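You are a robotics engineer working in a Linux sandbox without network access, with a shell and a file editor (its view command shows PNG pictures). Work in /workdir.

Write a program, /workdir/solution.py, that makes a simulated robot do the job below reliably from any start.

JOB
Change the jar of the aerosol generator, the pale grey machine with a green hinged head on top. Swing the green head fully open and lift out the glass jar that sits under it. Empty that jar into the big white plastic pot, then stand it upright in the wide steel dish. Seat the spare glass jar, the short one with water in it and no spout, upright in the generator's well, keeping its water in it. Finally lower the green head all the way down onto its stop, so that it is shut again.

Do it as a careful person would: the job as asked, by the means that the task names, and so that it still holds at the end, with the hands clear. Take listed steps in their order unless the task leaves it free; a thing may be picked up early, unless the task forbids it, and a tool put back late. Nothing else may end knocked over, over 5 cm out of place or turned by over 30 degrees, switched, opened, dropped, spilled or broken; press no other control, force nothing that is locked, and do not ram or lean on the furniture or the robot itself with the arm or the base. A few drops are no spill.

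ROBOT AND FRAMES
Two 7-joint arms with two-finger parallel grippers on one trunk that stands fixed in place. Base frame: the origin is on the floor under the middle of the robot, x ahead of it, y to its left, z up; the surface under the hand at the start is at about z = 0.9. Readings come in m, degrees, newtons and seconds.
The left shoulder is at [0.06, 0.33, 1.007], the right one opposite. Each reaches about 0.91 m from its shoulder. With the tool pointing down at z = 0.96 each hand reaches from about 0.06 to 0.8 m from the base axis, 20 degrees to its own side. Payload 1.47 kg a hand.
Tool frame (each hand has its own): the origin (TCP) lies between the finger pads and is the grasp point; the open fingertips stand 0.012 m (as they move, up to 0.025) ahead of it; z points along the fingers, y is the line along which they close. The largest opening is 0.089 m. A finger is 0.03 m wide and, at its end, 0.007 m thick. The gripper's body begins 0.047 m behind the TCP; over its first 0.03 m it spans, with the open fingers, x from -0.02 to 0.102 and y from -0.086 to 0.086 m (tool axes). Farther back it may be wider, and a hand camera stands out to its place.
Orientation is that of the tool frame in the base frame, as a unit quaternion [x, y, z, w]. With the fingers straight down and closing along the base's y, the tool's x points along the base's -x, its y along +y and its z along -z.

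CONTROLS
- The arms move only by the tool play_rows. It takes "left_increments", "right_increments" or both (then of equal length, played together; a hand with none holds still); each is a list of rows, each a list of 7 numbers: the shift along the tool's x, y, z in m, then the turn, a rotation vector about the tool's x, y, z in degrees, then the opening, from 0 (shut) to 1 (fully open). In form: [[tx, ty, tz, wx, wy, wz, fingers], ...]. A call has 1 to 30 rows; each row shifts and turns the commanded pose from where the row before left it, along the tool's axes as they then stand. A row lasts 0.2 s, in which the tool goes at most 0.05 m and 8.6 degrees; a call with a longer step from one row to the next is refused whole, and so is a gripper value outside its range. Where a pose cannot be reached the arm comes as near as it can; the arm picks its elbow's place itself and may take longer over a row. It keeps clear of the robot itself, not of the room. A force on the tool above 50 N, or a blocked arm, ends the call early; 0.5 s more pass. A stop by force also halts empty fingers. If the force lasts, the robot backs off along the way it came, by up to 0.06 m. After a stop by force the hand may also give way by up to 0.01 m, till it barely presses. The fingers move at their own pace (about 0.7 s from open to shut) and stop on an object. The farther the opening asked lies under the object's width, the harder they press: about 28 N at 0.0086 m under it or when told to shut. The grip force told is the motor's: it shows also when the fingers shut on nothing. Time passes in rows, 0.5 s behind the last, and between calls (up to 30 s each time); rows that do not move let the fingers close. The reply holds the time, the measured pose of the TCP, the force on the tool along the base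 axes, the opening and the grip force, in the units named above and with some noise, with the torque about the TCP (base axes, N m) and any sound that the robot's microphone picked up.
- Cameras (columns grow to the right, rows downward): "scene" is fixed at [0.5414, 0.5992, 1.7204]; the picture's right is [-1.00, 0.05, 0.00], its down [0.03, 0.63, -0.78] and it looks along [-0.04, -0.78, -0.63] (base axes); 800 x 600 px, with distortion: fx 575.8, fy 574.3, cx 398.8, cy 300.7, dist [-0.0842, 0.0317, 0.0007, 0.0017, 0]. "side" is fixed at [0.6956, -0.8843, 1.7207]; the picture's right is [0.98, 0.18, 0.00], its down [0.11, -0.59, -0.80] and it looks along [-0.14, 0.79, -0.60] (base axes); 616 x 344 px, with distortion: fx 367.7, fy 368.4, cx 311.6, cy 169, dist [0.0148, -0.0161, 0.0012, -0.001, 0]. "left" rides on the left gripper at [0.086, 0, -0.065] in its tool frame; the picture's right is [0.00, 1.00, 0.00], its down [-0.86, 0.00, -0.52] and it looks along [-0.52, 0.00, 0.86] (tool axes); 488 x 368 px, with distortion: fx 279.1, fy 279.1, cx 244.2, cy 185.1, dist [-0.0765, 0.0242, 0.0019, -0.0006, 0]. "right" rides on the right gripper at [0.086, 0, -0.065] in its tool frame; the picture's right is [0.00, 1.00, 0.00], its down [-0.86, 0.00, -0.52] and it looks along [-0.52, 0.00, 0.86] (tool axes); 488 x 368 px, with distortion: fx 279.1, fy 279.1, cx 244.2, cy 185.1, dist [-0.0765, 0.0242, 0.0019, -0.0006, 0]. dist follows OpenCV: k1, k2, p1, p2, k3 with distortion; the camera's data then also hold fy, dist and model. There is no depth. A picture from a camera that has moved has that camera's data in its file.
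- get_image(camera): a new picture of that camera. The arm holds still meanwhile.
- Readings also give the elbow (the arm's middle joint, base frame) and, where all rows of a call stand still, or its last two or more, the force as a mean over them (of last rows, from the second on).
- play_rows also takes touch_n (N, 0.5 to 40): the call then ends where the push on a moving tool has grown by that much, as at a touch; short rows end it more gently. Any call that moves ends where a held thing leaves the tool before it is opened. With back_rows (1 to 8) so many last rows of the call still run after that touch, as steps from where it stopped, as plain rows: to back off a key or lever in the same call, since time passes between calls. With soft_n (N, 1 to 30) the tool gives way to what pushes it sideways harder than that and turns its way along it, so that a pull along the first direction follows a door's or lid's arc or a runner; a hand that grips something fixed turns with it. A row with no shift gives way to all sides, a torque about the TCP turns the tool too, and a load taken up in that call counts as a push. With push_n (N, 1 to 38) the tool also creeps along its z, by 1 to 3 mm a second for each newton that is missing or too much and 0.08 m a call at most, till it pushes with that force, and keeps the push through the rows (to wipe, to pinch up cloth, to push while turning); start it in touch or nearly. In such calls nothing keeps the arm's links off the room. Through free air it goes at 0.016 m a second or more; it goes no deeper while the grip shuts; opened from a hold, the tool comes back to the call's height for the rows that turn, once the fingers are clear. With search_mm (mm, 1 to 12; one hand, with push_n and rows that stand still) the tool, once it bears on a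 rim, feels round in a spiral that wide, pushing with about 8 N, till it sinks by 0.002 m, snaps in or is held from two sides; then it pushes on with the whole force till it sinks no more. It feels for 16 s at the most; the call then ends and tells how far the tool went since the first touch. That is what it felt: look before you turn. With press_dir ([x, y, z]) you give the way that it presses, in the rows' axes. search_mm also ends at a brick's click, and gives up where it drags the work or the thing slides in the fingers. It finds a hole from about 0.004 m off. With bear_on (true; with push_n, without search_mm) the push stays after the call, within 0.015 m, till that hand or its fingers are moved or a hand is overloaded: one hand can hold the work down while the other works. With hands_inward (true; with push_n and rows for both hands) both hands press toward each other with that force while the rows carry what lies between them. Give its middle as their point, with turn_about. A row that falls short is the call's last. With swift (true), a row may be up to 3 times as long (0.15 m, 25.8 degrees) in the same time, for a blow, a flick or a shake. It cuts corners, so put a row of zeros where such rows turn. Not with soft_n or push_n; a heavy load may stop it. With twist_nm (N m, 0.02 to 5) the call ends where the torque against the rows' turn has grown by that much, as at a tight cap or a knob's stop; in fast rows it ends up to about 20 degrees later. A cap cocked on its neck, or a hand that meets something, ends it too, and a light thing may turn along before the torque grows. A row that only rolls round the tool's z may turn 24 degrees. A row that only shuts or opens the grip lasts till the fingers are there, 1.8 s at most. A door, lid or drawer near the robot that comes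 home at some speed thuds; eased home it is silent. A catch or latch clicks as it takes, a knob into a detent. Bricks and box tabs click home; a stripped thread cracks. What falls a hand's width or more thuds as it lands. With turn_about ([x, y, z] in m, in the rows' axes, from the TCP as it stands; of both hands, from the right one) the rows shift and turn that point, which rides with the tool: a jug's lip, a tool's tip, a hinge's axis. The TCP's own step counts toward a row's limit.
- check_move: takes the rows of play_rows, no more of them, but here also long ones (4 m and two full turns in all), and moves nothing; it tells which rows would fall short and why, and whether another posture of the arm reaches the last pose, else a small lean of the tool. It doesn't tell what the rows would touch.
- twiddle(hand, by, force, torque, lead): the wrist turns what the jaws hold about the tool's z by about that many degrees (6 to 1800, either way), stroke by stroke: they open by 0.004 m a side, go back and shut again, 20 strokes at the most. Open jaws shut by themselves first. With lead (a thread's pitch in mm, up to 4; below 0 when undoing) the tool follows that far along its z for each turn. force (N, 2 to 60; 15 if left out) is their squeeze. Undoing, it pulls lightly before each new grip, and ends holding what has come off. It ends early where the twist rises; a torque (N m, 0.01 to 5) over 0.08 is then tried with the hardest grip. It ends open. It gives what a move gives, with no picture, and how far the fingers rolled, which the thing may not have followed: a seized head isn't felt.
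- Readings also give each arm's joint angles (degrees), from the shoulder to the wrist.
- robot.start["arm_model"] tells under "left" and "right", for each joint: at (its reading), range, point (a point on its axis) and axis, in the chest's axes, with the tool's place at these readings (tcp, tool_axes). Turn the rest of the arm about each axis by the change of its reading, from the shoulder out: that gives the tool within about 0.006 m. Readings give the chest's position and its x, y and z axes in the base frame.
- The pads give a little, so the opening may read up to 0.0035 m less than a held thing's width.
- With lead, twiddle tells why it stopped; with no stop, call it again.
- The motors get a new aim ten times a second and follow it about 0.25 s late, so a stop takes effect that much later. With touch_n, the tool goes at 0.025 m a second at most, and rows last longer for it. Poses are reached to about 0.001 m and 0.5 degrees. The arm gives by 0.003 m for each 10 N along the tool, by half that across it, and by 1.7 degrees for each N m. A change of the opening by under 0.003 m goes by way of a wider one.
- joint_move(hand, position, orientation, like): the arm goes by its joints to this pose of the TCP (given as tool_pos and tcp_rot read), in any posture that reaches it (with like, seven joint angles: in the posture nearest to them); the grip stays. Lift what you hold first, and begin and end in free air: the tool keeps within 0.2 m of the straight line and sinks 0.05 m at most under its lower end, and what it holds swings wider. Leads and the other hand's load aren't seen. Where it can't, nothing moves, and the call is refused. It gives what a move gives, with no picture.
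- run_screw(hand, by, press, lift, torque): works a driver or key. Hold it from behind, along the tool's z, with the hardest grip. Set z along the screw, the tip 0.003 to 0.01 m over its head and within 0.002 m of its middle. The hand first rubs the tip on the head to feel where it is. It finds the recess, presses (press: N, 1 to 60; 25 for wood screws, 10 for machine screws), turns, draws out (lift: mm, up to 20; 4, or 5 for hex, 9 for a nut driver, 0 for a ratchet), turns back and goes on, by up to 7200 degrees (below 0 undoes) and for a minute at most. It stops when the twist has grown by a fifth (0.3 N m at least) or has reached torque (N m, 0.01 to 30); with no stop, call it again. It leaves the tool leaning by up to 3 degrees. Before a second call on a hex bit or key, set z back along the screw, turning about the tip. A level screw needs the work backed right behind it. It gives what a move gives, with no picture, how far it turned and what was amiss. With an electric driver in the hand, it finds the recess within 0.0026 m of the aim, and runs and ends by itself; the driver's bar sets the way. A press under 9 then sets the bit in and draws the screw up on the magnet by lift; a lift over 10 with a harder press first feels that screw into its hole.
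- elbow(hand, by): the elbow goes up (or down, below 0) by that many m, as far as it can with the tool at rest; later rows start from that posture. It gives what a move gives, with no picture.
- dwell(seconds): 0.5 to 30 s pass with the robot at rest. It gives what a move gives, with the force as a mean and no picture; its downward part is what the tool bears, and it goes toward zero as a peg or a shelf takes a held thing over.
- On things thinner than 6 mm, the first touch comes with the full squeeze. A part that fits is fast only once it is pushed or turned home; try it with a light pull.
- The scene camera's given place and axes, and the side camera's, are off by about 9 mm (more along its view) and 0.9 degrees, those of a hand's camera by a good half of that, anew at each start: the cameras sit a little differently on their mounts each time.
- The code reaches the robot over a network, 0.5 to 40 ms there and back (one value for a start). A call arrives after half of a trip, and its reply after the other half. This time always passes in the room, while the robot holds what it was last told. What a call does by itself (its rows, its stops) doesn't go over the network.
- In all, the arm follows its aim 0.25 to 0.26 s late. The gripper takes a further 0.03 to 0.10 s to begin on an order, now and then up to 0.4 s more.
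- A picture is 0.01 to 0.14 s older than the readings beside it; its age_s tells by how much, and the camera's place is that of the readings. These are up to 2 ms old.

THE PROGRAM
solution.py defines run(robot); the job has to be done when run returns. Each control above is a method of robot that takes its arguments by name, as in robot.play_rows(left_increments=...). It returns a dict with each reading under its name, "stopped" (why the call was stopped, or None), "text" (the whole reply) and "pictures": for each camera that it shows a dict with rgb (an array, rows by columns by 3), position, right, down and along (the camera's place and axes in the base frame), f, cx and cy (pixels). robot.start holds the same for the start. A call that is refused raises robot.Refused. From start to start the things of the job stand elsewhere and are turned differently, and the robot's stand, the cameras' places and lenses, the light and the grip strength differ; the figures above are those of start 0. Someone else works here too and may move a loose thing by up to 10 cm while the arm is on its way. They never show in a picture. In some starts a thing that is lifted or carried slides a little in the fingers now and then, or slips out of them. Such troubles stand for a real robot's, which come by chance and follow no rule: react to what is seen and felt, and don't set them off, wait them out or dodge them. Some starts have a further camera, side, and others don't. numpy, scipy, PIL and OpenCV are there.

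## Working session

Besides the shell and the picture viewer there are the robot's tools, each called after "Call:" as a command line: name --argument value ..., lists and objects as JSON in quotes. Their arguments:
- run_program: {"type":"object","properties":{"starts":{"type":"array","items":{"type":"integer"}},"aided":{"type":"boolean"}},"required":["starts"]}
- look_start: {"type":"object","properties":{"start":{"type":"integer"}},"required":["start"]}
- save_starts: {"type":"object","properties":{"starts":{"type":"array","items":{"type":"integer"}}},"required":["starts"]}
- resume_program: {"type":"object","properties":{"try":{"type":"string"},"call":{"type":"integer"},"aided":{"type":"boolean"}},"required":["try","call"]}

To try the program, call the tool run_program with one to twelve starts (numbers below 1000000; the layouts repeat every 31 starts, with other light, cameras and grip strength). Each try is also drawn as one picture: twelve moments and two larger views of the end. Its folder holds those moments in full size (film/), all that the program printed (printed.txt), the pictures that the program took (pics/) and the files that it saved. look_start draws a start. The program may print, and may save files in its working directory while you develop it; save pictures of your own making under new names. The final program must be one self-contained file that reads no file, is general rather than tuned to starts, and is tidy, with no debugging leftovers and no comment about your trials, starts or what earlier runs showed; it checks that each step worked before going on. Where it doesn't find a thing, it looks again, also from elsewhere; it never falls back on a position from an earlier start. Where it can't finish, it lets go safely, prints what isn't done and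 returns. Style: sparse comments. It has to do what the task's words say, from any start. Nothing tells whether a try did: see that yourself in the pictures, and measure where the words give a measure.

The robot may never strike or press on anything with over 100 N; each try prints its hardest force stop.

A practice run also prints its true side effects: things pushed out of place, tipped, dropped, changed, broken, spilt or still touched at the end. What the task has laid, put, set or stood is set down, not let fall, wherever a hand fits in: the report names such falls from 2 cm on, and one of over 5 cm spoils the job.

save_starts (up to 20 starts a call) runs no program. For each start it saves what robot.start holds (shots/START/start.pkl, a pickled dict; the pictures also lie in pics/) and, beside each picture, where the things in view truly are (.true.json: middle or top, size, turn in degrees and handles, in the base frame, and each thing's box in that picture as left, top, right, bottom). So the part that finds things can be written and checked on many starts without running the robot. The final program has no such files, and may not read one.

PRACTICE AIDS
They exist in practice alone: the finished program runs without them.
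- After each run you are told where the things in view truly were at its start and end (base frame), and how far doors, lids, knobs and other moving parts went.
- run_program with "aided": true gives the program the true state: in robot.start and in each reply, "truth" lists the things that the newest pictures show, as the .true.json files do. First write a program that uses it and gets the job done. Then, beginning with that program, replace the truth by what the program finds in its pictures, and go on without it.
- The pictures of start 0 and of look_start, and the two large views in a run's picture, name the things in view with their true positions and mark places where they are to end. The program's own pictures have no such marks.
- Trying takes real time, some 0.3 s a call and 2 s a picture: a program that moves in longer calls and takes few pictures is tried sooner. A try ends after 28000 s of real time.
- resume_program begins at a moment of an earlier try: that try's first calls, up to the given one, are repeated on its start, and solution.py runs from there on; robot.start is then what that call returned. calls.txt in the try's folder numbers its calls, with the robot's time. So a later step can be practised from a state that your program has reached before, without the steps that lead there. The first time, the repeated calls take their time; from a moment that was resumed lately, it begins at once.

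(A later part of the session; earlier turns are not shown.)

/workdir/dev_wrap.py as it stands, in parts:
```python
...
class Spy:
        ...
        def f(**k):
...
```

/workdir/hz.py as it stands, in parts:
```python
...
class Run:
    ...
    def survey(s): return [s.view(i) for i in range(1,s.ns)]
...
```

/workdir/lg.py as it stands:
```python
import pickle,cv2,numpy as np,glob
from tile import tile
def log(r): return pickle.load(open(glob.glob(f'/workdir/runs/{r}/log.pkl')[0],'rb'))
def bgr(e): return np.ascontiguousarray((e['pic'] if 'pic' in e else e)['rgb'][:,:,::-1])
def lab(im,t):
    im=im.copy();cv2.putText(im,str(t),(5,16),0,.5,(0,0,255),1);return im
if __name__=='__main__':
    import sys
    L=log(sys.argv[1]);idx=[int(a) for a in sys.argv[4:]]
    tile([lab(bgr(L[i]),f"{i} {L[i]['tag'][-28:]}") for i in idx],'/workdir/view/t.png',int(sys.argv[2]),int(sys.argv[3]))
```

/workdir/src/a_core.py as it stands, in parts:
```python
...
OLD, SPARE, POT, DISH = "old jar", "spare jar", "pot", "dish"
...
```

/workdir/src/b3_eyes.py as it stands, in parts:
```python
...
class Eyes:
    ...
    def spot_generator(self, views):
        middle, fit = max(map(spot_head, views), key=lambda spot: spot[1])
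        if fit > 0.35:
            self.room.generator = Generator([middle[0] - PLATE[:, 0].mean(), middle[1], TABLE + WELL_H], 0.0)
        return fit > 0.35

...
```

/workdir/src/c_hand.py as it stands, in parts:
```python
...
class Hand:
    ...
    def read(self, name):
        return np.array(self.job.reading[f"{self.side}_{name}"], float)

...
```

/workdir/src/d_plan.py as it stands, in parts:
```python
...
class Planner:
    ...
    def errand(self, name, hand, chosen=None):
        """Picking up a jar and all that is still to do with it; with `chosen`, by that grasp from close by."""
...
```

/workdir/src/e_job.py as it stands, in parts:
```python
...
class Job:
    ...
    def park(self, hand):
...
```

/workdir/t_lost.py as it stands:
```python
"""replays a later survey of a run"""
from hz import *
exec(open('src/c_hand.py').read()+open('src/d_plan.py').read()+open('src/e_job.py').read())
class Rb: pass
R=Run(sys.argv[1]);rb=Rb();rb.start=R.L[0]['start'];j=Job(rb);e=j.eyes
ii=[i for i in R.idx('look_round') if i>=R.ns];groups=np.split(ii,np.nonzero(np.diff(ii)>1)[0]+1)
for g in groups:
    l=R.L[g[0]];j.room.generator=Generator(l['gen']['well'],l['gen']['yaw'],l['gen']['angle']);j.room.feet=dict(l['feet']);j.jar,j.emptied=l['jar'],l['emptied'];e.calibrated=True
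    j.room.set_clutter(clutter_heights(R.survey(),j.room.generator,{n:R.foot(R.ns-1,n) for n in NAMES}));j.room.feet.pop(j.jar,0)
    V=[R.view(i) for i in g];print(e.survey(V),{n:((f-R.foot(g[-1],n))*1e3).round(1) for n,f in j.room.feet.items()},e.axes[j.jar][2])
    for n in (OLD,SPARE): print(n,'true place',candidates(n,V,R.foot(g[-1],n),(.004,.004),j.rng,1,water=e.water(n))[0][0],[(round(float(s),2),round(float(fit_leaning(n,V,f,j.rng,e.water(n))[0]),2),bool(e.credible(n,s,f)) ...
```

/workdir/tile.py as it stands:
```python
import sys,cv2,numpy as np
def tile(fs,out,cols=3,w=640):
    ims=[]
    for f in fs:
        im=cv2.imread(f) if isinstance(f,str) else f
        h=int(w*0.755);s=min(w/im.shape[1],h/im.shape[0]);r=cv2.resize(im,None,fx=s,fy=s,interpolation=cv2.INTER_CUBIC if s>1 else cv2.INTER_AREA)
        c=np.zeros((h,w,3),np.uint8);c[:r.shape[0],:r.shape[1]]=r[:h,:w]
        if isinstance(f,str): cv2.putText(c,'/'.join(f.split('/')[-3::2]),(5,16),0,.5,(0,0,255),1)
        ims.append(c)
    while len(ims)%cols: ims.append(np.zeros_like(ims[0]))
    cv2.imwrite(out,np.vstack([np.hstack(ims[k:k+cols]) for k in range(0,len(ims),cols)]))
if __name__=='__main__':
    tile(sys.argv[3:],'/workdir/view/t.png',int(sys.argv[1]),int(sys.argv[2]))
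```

Call:
run_program --starts '[8,10,11,14,15,16,17,18]' --aided true

```text
start 8: the program did not end by itself; ended at 126 s after 59 calls; force stops 0; side effects: none; picture: runs/021_start8/film.png
truly, at the start (base frame, m): generator head middle [0.724, -0.04, 1.091], turned to -0.0 degrees (shut 0.0, open 100.0); generator jar middle [0.705, -0.04, 1.039], turned -90.0 degrees; waste water pot middle [0.233, -0.448, 0.965], turned -3.0 degrees; steel parts dish middle [0.251, 0.062, 0.921], turned 95.0 degrees; spare jar middle [0.535, 0.117, 0.939], turned -167.0 degrees; well of the generator top [0.705, -0.04, 1.0], turned -90.0 degrees
truly, at the end (base frame, m): generator head middle [0.724, -0.04, 1.091], turned to -0.0 degrees (shut 0.0, open 100.0); generator jar middle [0.705, -0.04, 1.039], turned -90.0 degrees; waste water pot middle [0.233, -0.448, 0.965], turned -3.0 degrees; steel parts dish middle [0.251, 0.062, 0.921], turned 95.0 degrees; spare jar middle [0.535, 0.117, 0.939], turned -167.0 degrees; well of the generator top [0.705, -0.04, 1.0], turned -90.0 degrees; cleaner spray trigger middle [0.713, 0.33, 1.125], turned to -0.0 degrees (shut 0.0, open 20.0); beaker middle [0.5, 0.25, 0.947], turned -90.0 degrees; flask of salt water middle [0.64, 0.24, 0.972], turned -90.0 degrees; salt pot middle [0.52, 0.36, 0.93], turned -90.0 degrees; cleaner spray middle [0.75, 0.33, 1.035], turned 0.0 degrees; lab balance side door middle [0.78, 0.438, 1.092], slid to 0.0 (shut 0.0, open 0.108); lab balance tare button middle [0.662, 0.48, 0.961], slid to -0.0 (shut 0.0, open 0.002); measuring cylinder middle [0.85, 0.25, 1.025], turned -90.0 degrees; lab bottle middle [0.88, 0.168, 1.478], turned -69.0 degrees; sponge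 middle [0.76, 0.16, 0.916]
truly, parts that move: generator head turns from 0 (shut) to 100 (open) degrees: -0 at the start, -0 to -0 on the way, -0 at the end; cleaner spray trigger turns from 0 (shut) to 20 (open) degrees: -0 at the start, -0 to -0 on the way, -0 at the end; generator switch turns from -12 (shut) to 12 (open) degrees: -12 at the start, -12 to -12 on the way, -12 at the end; fan speed dial turns from -120 (shut) to 120 (open) degrees: -120 at the start, -120 to -120 on the way, -120 at the end; fan switch turns from -12 (shut) to 12 (open) degrees: -12 at the start, -12 to -12 on the way, -12 at the end; lab balance side door slides from 0 (shut) to 108 (open) mm: 0 at the start, 0 to 0 on the way, 0 at the end; lab balance tare button slides from 0 (shut) to 2 (open) mm: -0 at the start, -0 to -0 on the way, -0 at the end

start 10: the program ran to its end; ended at 317 s after 186 calls; force stops 0; side effects: none; picture: runs/021_start10/film.png
truly, at the start (base frame, m): generator head middle [0.824, -0.14, 1.091], turned to -0.0 degrees (shut 0.0, open 100.0); generator jar middle [0.805, -0.14, 1.039], turned -90.0 degrees; waste water pot middle [0.421, -0.45, 0.965], turned -166.0 degrees; steel parts dish middle [0.364, -0.153, 0.921], turned 38.0 degrees; spare jar middle [0.508, 0.241, 0.939], turned -170.0 degrees; well of the generator top [0.805, -0.14, 1.0], turned -90.0 degrees; weighing dish middle [0.58, 0.365, 0.912], turned -90.0 degrees; salt pot middle [0.62, 0.26, 0.93], turned -90.0 degrees; beaker middle [0.6, 0.15, 0.947], turned -90.0 degrees
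truly, at the end (base frame, m): generator head middle [0.824, -0.14, 1.091], turned to -0.0 degrees (shut 0.0, open 100.0); generator jar middle [0.367, -0.152, 0.953], turned -110.0 degrees; waste water pot middle [0.421, -0.45, 0.965], turned -166.0 degrees; steel parts dish middle [0.364, -0.153, 0.921], turned 38.0 degrees; spare jar middle [0.806, -0.14, 1.039], turned 140.0 degrees; well of the generator top [0.805, -0.14, 1.0], turned -90.0 degrees
truly, parts that move: generator head turns from 0 (shut) to 100 (open) degrees: -0 at the start, -0 to 100 on the way, -0 at the end; cleaner spray trigger turns from 0 (shut) to 20 (open) degrees: -0 at the start, -0 to -0 on the way, -0 at the end; fan speed dial turns from -120 (shut) to 120 (open) degrees: -120 at the start, -120 to -120 on the way, -120 at the end; generator switch turns from -12 (shut) to 12 (open) degrees: -12 at the start, -12 to -12 on the way, -12 at the end; fan switch turns from -12 (shut) to 12 (open) degrees: -12 at the start, -12 to -12 on the way, -12 at the end; top drawer slides from 0 (shut) to 475 (open) mm: 0 at the start, 0 to 0 on the way, 0 at the end; second drawer slides from 0 (shut) to 475 (open) mm: 0 at the start, 0 to 0 on the way, 0 at the end; lab balance tare button slides from 0 (shut) to 2 (open) mm: -0 at the start, -0 to -0 on the way, -0 at the end
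cpu 51 pics 44

start 11: the program ran to its end; ended at 312 s after 186 calls; force stops 0; side effects: none; picture: runs/021_start11/film.png
truly, at the start (base frame, m): generator head middle [0.824, 0.16, 1.091], turned to -0.0 degrees (shut 0.0, open 100.0); generator jar middle [0.805, 0.16, 1.039], turned -90.0 degrees; waste water pot middle [0.43, -0.139, 0.965], turned -159.0 degrees; steel parts dish middle [0.341, 0.105, 0.921], turned -2.0 degrees; spare jar middle [0.41, 0.338, 0.939], turned -59.0 degrees; well of the generator top [0.805, 0.16, 1.0], turned -90.0 degrees; absolute filter middle [0.595, -0.31, 0.95], turned -86.0 degrees; coarse filter middle [0.615, -0.405, 0.95], turned -99.0 degrees; clogged filter middle [0.62, -0.22, 0.95], turned -77.0 degrees
truly, at the end (base frame, m): generator head middle [0.824, 0.16, 1.091], turned to -0.0 degrees (shut 0.0, open 100.0); generator jar middle [0.341, 0.106, 0.953], turned -57.0 degrees; waste water pot middle [0.43, -0.139, 0.965], turned -159.0 degrees; steel parts dish middle [0.341, 0.105, 0.921], turned -2.0 degrees; spare jar middle [0.805, 0.161, 1.039], turned -121.0 degrees; well of the generator top [0.805, 0.16, 1.0], turned -90.0 degrees
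truly, parts that move: generator head turns from 0 (shut) to 100 (open) degrees: -0 at the start, -0 to 100 on the way, -0 at the end; cleaner spray trigger turns from 0 (shut) to 20 (open) degrees: -0 at the start, -0 to -0 on the way, -0 at the end; lab balance side door slides from 0 (shut) to 108 (open) mm: 0 at the start, 0 to 0 on the way, 0 at the end; generator switch turns from -12 (shut) to 12 (open) degrees: -12 at the start, -12 to -12 on the way, -12 at the end; fan speed dial turns from -120 (shut) to 120 (open) degrees: -120 at the start, -120 to -120 on the way, -120 at the end; fan switch turns from -12 (shut) to 12 (open) degrees: -12 at the start, -12 to -12 on the way, -12 at the end
!! MOVED lab bottle [0.98, 0.368, 1.478] [1.01, 0.452, 1.478] 0 t 265.6 call 158
!! MOVED lab bottle [1.01, 0.452, 1.478] [0.98, 0.368, 1.478] 0 t 266.7 call 159
!! MOVED lab bottle [0.98, 0.368, 1.478] [1.01, 0.452, 1.478] 0 t 266.7 call 159
!! MOVED lab bottle [1.01, 0.452, 1.478] [0.98, 0.368, 1.478] 0 t 268.8 call 160
cpu 51 pics 44

start 14: the program ran to its end; ended at 356 s after 194 calls; force stops 0; side effects: none; picture: runs/021_start14/film.png
truly, at the start (base frame, m): generator head middle [0.724, -0.14, 1.091], turned to -0.0 degrees (shut 0.0, open 100.0); generator jar middle [0.705, -0.14, 1.039], turned -90.0 degrees; waste water pot middle [0.237, -0.42, 0.965], turned -147.0 degrees; steel parts dish middle [0.33, -0.073, 0.921], turned -12.0 degrees; spare jar middle [0.242, 0.076, 0.939], turned 59.0 degrees; well of the generator top [0.705, -0.14, 1.0], turned -90.0 degrees; cleaner spray trigger middle [0.713, 0.23, 1.125], turned to -0.0 degrees (shut 0.0, open 20.0); salt pot middle [0.52, 0.26, 0.93], turned -90.0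 degrees; weighing dish middle [0.48, 0.365, 0.912], turned -90.0 degrees; beaker middle [0.5, 0.15, 0.947], turned -90.0 degrees; lab balance tare button middle [0.662, 0.38, 0.961], slid to -0.0 (shut 0.0, open 0.002); lab balance side door middle [0.78, 0.338, 1.092], slid to 0.0 (shut 0.0, open 0.108); stirring spoon middle [0.54, 0.51, 0.907], turned -83.0 degrees; flask of salt water middle [0.64, 0.14, 0.972], turned -90.0 degrees; cleaner spray middle [0.75, 0.23, 1.035], turned 0.0 degrees; balance pan middle [0.782, 0.44, 0.993], turned -90.0 degrees
truly, at the end (base frame, m): generator head middle [0.724, -0.14, 1.091], turned to -0.0 degrees (shut 0.0, open 100.0); generator jar middle [0.331, -0.07, 0.953], turned -147.0 degrees; waste water pot middle [0.237, -0.42, 0.965], turned -147.0 degrees; steel parts dish middle [0.33, -0.073, 0.921], turned -12.0 degrees; spare jar middle [0.704, -0.141, 1.039], turned 175.0 degrees; well of the generator top [0.705, -0.14, 1.0], turned -90.0 degrees; lab oven door middle [0.527, 0.831, 1.255], turned to 0.0 degrees (shut 0.0, open 110.0)
truly, parts that move: generator head turns from 0 (shut) to 100 (open) degrees: -0 at the start, -0 to 100 on the way, -0 at the end; cleaner spray trigger turns from 0 (shut) to 20 (open) degrees: -0 at the start, -0 to -0 on the way, -0 at the end; lab balance tare button slides from 0 (shut) to 2 (open) mm: -0 at the start, -0 to -0 on the way, -0 at the end; lab balance side door slides from 0 (shut) to 108 (open) mm: 0 at the start, 0 to 0 on the way, 0 at the end; lab oven door turns from 0 (shut) to 110 (open) degrees: 0 at the start, 0 to 0 on the way, 0 at the end; lab oven heat dial turns from 0 (shut) to 270 (open) degrees: 0 at the start, 0 to 0 on the way, 0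 at the end; generator switch turns from -12 (shut) to 12 (open) degrees: -12 at the start, -12 to -12 on the way, -12 at the end; fan speed dial turns from -120 (shut) to 120 (open) degrees: -120 at the start, -120 to -120 on the way, -120 at the end
cpu 63 pics 44

start 15: the program ran to its end; ended at 346 s after 190 calls; force stops 0; side effects: none; picture: runs/021_start15/film.png
truly, at the start (base frame, m): generator head middle [0.724, 0.16, 1.091], turned to -0.0 degrees (shut 0.0, open 100.0); generator jar middle [0.705, 0.16, 1.039], turned -90.0 degrees; waste water pot middle [0.332, -0.142, 0.965], turned 101.0 degrees; steel parts dish middle [0.246, 0.108, 0.921], turned 164.0 degrees; spare jar middle [0.273, 0.496, 0.939], turned -145.0 degrees; well of the generator top [0.705, 0.16, 1.0], turned -90.0 degrees; absolute filter middle [0.495, -0.31, 0.95], turned -86.0 degrees; coarse filter middle [0.515, -0.405, 0.95], turned -99.0 degrees; clogged filter middle [0.52, -0.22, 0.95], turned -77.0 degrees; memory card middle [0.48, -0.13, 0.902], turned -78.0 degrees; fan speed dial middle [0.648, -0.212, 0.962], turned to -120.0 degrees (shut -120.0, open 120.0)
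truly, at the end (base frame, m): generator head middle [0.724, 0.16, 1.091], turned to -0.0 degrees (shut 0.0, open 100.0); generator jar middle [0.247, 0.109, 0.953], turned 94.0 degrees; waste water pot middle [0.332, -0.142, 0.965], turned 101.0 degrees; steel parts dish middle [0.246, 0.108, 0.921], turned 164.0 degrees; spare jar middle [0.706, 0.159, 1.039], turned -116.0 degrees; well of the generator top [0.705, 0.16, 1.0], turned -90.0 degrees
truly, parts that move: generator head turns from 0 (shut) to 100 (open) degrees: -0 at the start, -0 to 100 on the way, -0 at the end; fan speed dial turns from -120 (shut) to 120 (open) degrees: -120 at the start, -120 to -120 on the way, -120 at the end; cleaner spray trigger turns from 0 (shut) to 20 (open) degrees: -0 at the start, -0 to -0 on the way, -0 at the end; lab balance side door slides from 0 (shut) to 108 (open) mm: 0 at the start, 0 to 0 on the way, 0 at the end; generator switch turns from -12 (shut) to 12 (open) degrees: -12 at the start, -12 to -12 on the way, -12 at the end; fan switch turns from -12 (shut) to 12 (open) degrees: -12 at the start, -12 to -12 on the way, -12 at the end; lab balance tare button slides from 0 (shut) to 2 (open) mm: -0 at the start, -0 to -0 on the way, -0 at the end
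  UNWIND 182 1.0 [0.0, 0.0, 0.0, 0.0] 
cpu 64 pics 44

start 16: the program ran to its end; ended at 342 s after 186 calls; force stops 0; side effects: none; picture: runs/021_start16/film.png
truly, at the start (base frame, m): generator head middle [0.774, 0.11, 1.091], turned to -0.0 degrees (shut 0.0, open 100.0); generator jar middle [0.755, 0.11, 1.039], turned -90.0 degrees; waste water pot middle [0.276, -0.061, 0.965], turned -96.0 degrees; steel parts dish middle [0.303, 0.18, 0.921], turned 1.0 degrees; spare jar middle [0.29, 0.441, 0.939], turned 28.0 degrees; well of the generator top [0.755, 0.11, 1.0], turned -90.0 degrees; absolute filter middle [0.545, -0.36, 0.95], turned -86.0 degrees; clogged filter middle [0.57, -0.27, 0.95], turned -77.0 degrees; coarse filter middle [0.565, -0.455, 0.95], turned -99.0 degrees; memory card middle [0.53, -0.18, 0.902], turned -78.0 degrees
truly, at the end (base frame, m): generator head middle [0.774, 0.11, 1.091], turned to -0.0 degrees (shut 0.0, open 100.0); generator jar middle [0.306, 0.178, 0.953], turned 136.0 degrees; waste water pot middle [0.276, -0.061, 0.965], turned -96.0 degrees; steel parts dish middle [0.303, 0.18, 0.921], turned 1.0 degrees; spare jar middle [0.756, 0.109, 1.039], turned 66.0 degrees; well of the generator top [0.755, 0.11, 1.0], turned -90.0 degrees
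truly, parts that move: generator head turns from 0 (shut) to 100 (open) degrees: -0 at the start, -0 to 100 on the way, -0 at the end; cleaner spray trigger turns from 0 (shut) to 20 (open) degrees: -0 at the start, -0 to -0 on the way, -0 at the end; generator switch turns from -12 (shut) to 12 (open) degrees: -12 at the start, -12 to -12 on the way, -12 at the end; lab balance side door slides from 0 (shut) to 108 (open) mm: 0 at the start, 0 to 0 on the way, 0 at the end; lab balance tare button slides from 0 (shut) to 2 (open) mm: -0 at the start, -0 to -0 on the way, -0 at the end; fan speed dial turns from -120 (shut) to 120 (open) degrees: -120 at the start, -120 to -120 on the way, -120 at the end; fan switch turns from -12 (shut) to 12 (open) degrees: -12 at the start, -12 to -12 on the way, -12 at the end
!! MOVED lab bottle [0.93, 0.318, 1.478] [0.96, 0.402, 1.478] 0 t 296.0 call 158
!! MOVED lab bottle [0.96, 0.402, 1.478] [0.935, 0.498, 1.478] 0 t 296.0 call 158
!! MOVED lab bottle [0.935, 0.498, 1.478] [0.93, 0.318, 1.478] 0 t 296.8 call 159
!! MOVED lab bottle [0.93, 0.318, 1.478] [0.96, 0.402, 1.478] 0 t 296.8 call 159
!! MOVED lab bottle [0.96, 0.402, 1.478] [0.935, 0.498, 1.478] 0 t 296.8 call 159
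!! MOVED lab bottle [0.935, 0.498, 1.478] [0.93, 0.318, 1.478] 0 t 299.0 call 160
cpu 61 pics 44

start 17: the program ran to its end; ended at 349 s after 194 calls; force stops 0; side effects: none; picture: runs/021_start17/film.png
truly, at the start (base frame, m): generator head middle [0.724, 0.16, 1.091], turned to -0.0 degrees (shut 0.0, open 100.0); generator jar middle [0.705, 0.16, 1.039], turned -90.0 degrees; waste water pot middle [0.353, -0.146, 0.965], turned -50.0 degrees; steel parts dish middle [0.315, 0.094, 0.921], turned 28.0 degrees; spare jar middle [0.47, 0.334, 0.939], turned 69.0 degrees; well of the generator top [0.705, 0.16, 1.0], turned -90.0 degrees; absolute filter middle [0.495, -0.31, 0.95], turned -86.0 degrees; coarse filter middle [0.515, -0.405, 0.95], turned -99.0 degrees; clogged filter middle [0.52, -0.22, 0.95], turned -77.0 degrees; memory card middle [0.48, -0.13, 0.902], turned -78.0 degrees; fan speed dial middle [0.648, -0.212, 0.962], turned to -120.0 degrees (shut -120.0, open 120.0)
truly, at the end (base frame, m): generator head middle [0.724, 0.16, 1.091], turned to -0.0 degrees (shut 0.0, open 100.0); generator jar middle [0.316, 0.094, 0.953], turned 123.0 degrees; waste water pot middle [0.353, -0.146, 0.965], turned -50.0 degrees; steel parts dish middle [0.315, 0.094, 0.921], turned 28.0 degrees; spare jar middle [0.704, 0.16, 1.039], turned 49.0 degrees; well of the generator top [0.705, 0.16, 1.0], turned -90.0 degrees
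truly, parts that move: generator head turns from 0 (shut) to 100 (open) degrees: -0 at the start, -0 to 100 on the way, -0 at the end; fan speed dial turns from -120 (shut) to 120 (open) degrees: -120 at the start, -120 to -120 on the way, -120 at the end; cleaner spray trigger turns from 0 (shut) to 20 (open) degrees: -0 at the start, -0 to -0 on the way, -0 at the end; generator switch turns from -12 (shut) to 12 (open) degrees: -12 at the start, -12 to -12 on the way, -12 at the end; fan switch turns from -12 (shut) to 12 (open) degrees: -12 at the start, -12 to -12 on the way, -12 at the end; lab balance side door slides from 0 (shut) to 108 (open) mm: 0 at the start, 0 to 0 on the way, 0 at the end
cpu 64 pics 44

start 18: the program did not end by itself; ended at 92 s after 58 calls; force stops 0; side effects: none; picture: runs/021_start18/film.png
truly, at the start (base frame, m): generator head middle [0.774, 0.06, 1.091], turned to -0.0 degrees (shut 0.0, open 100.0); generator jar middle [0.755, 0.06, 1.039], turned -90.0 degrees; waste water pot middle [0.382, -0.394, 0.965], turned -12.0 degrees; steel parts dish middle [0.378, -0.132, 0.921], turned 121.0 degrees; spare jar middle [0.302, 0.25, 0.939], turned 23.0 degrees; well of the generator top [0.755, 0.06, 1.0], turned -90.0 degrees; absolute filter middle [0.545, -0.41, 0.95], turned -86.0 degrees; clogged filter middle [0.57, -0.32, 0.95], turned -77.0 degrees; memory card middle [0.53, -0.23, 0.902], turned -78.0 degrees; coarse filter middle [0.565, -0.505, 0.95], turned -99.0 degrees
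truly, at the end (base frame, m): generator head middle [0.774, 0.06, 1.091], turned to -0.0 degrees (shut 0.0, open 100.0); generator jar middle [0.755, 0.06, 1.039], turned -90.0 degrees; waste water pot middle [0.382, -0.394, 0.965], turned -12.0 degrees; steel parts dish middle [0.378, -0.132, 0.921], turned 121.0 degrees; spare jar middle [0.302, 0.25, 0.939], turned 23.0 degrees; well of the generator top [0.755, 0.06, 1.0], turned -90.0 degrees
truly, parts that move: generator head turns from 0 (shut) to 100 (open) degrees: -0 at the start, -0 to -0 on the way, -0 at the end; cleaner spray trigger turns from 0 (shut) to 20 (open) degrees: -0 at the start, -0 to -0 on the way, -0 at the end; generator switch turns from -12 (shut) to 12 (open) degrees: -12 at the start, -12 to -12 on the way, -12 at the end; lab balance side door slides from 0 (shut) to 108 (open) mm: 0 at the start, 0 to 0 on the way, 0 at the end; lab balance tare button slides from 0 (shut) to 2 (open) mm: -0 at the start, -0 to -0 on the way, -0 at the end; fan speed dial turns from -120 (shut) to 120 (open) degrees: -120 at the start, -120 to -120 on the way, -120 at the end; fan switch turns from -12 (shut) to 12 (open) degrees: -12 at the start, -12 to -12 on the way, -12 at the end
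```

```bash
cd /workdir; for r in 8 18; do ls runs/021_start$r; tail -c 600 runs/021_start$r/printed.txt; tail -3 runs/021_start$r/calls.txt; done; free -m; sed -i "s/('survey','get_bearings')/('survey','get_bearings','gb.')/" hz.py; python t_lost.py 020_start8 | head -1
cat > t_mem.py <<'EOF'
from hz import *
import resource
exec(open('src/c_hand.py').read()+open('src/d_plan.py').read()+open('src/e_job.py').read())
def m(t): print(t,'peak MB',resource.getrusage(0).ru_maxrss//1024,'cpu %.1f'%time.process_time(),flush=True)
class Rb: pass
R=Run(sys.argv[1],False);m('log');rb=Rb();rb.start=R.L[0]['start'];j=Job(rb);e=j.eyes;R.mounts=e.mounts;m('init')
e.spot_generator(e.start_views);j.planner.park(j.hands[0]);m('park');V=R.survey();m('views')
for n in('calibrate','fit_generator','candidates','clutter_heights'):
    def w(*a,f=globals()[n],n=n,**k): r=f(*a,**k);m(n);return r
    globals()[n]=w
print(e.survey(V));m('survey');j.planner.errand(SPARE,j.hands[0]);m('errand')
EOF
python t_mem.py 021_start17
```

```text
calls.txt
film
film.png
pics
printed.txt
solution.py
57 97.1 s play_rows
58 97.9 s elbow
59 126.2 s play_rows
calls.txt
film
film.png
pics
printed.txt
solution.py
56 87.2 s elbow
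57 90.3 s play_rows
58 92.2 s elbow
               total        used        free      shared  buff/cache   available
Mem:            3984         296        3766          13          91        3688
Swap:              0           0           0
None {'pot': array([-0.7,  0.2,  0. ]), 'dish': array([-1.5,  0.3,  0. ]), 'spare jar': array([-0.4,  1.1,  0.1]), 'old jar': array([-1.3,  0.5, -1.1])} [0. 0. 1.]
log peak MB 125 cpu 0.5
init peak MB 150 cpu 0.5
park peak MB 183 cpu 1.1
views peak MB 213 cpu 1.2
None
survey peak MB 738 cpu 29.0
errand peak MB 738 cpu 32.3
```

```bash
cd /workdir && ls && wc -l src/* && cat bt.sh bf.sh && cat t_mem.py && cat hz.py
```

```text
ba.py
bf.sh
bt.sh
crop.py
dev_job0.py
dev_moved.py
dev_truth.py
dev_wrap.py
devlib.py
e1.py
e2.py
e3.py
e4.py
e5.py
e6.py
emu.py
hz.py
kin.py
lg.py
lv.py
m1.py
mont.py
ov.py
ov2.py
ov3.py
pics
runs
shots
solution.py
src
start0
summ.py
t_c.py
t_c2.py
t_cal.py
t_d.py
t_e.py
t_f.py
t_f2.py
t_f3.py
t_g.py
t_h.py
t_h2.py
t_h3.py
t_j.py
t_j2.py
t_j3.py
t_lost.py
t_m.py
t_mem.py
t_p.py
t_pl.py
t_s.py
t_v.py
tile.py
tplan.py
view
  415 src/a_core.py
  240 src/b1_view.py
  254 src/b2_fit.py
  145 src/b3_eyes.py
  120 src/c_hand.py
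  146 src/d_plan.py
  369 src/e_job.py
 1689 total
cd /workdir; sh bf.sh; cat dev_wrap.py "$@" >> solution.py
cd /workdir; cat src/a_core.py src/b1_view.py src/b2_fit.py src/b3_eyes.py src/c_hand.py src/d_plan.py src/e_job.py > solution.py
from hz import *
import resource
exec(open('src/c_hand.py').read()+open('src/d_plan.py').read()+open('src/e_job.py').read())
def m(t): print(t,'peak MB',resource.getrusage(0).ru_maxrss//1024,'cpu %.1f'%time.process_time(),flush=True)
class Rb: pass
R=Run(sys.argv[1],False);m('log');rb=Rb();rb.start=R.L[0]['start'];j=Job(rb);e=j.eyes;R.mounts=e.mounts;m('init')
e.spot_generator(e.start_views);j.planner.park(j.hands[0]);m('park');V=R.survey();m('views')
for n in('calibrate','fit_generator','candidates','clutter_heights'):
    def w(*a,f=globals()[n],n=n,**k): r=f(*a,**k);m(n);return r
    globals()[n]=w
print(e.survey(V));m('survey');j.planner.errand(SPARE,j.hands[0]);m('errand')
"""offline harness"""
import pickle,glob,os,sys,time,numpy as np,cv2
from lg import log,lab
from tile import tile
np.set_printoptions(precision=4,suppress=True,linewidth=200)
exec(''.join(open(f).read() for f in ['/workdir/src/a_core.py']+sorted(glob.glob('/workdir/src/b*.py'))))
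RUNS=sorted(r.split('/')[-2] for r in glob.glob('/workdir/runs/*/log.pkl') if int(r.split('/')[-2][:3])>=14)
NAMES={POT:'waste water pot',DISH:'steel parts dish',SPARE:'spare jar',OLD:'generator jar'}
def hand_of(rd,c): return ((np.array(rd[c+'_tool_pos']),Rotation.from_quat(rd[c+'_tcp_rot']).as_matrix()),rd[c+'_opening']) if c in SIDES else None
class Run:
    def __init__(s,name,cal=True):
        s.name=name;s.L=L=log(name);st=L[0]['start'];s.mounts={c:np.zeros(6) for c in st['pictures']}
        f=f'/workdir/runs/{name}/mounts.pkl'
        if cal and os.path.exists(f):
            for c,m in pickle.load(open(f,'rb')).items(): s.mounts[c][:]=m
        s.T=L[-1]['truth'];s.W=np.array(s.T['well of the generator']['top'],float)
        s.ns=next((i for i,e in enumerate(L) if i and not e['tag'].startswith(('survey','get_bearings','gb.'))),len(L))
    def start(s):
        st=s.L[0]['start'];return [View(c,p,s.mounts[c],hand_of(st,c)) for c,p in st['pictures'].items()]
    def view(s,i):
        e=s.L[i];v=View(e['cam'],e['pic'],s.mounts[e['cam']],hand_of(e['reading'],e['cam']))
        if not hasattr(s,'arms'): s.arms={h:Arm(s.L[0]['start'],h) for h in SIDES}
        for h,a in s.arms.items(): v.mask_balls(np.c_[a.balls(np.radians(e['reading'][h+'_joint angles'])[None])[0],a.radii])
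        return v
    def survey(s): return [s.view(i) for i in range(1,s.ns)]
    def idx(s,*tags): return [i for i,e in enumerate(s.L) if i and any(t in e['tag'] for t in tags)]
    def foot(s,i,n):
        t=s.L[i]['truth'].get(NAMES[n]) or s.T[NAMES[n]];return np.array(t['centre'][:2]+[t['centre'][2]-JAR_H/2+.0005 if 'jar' in n else TABLE])
def img(v,gain=True):
    r=v.rgb*(220/np.percentile(v.rgb,98) if gain else 1);return np.ascontiguousarray(r.clip(0,255).astype(np.uint8)[:,:,::-1])
def draw(im,v,pts,col=(0,0,255),k=1):
    for p in v.project(np.reshape(pts,(-1,3))):
        if abs(p).max()<5000: cv2.circle(im,tuple(int(x) for x in ((p+.5)*k-.5)*16),10,col,-1,cv2.LINE_AA,4)
    return im
```

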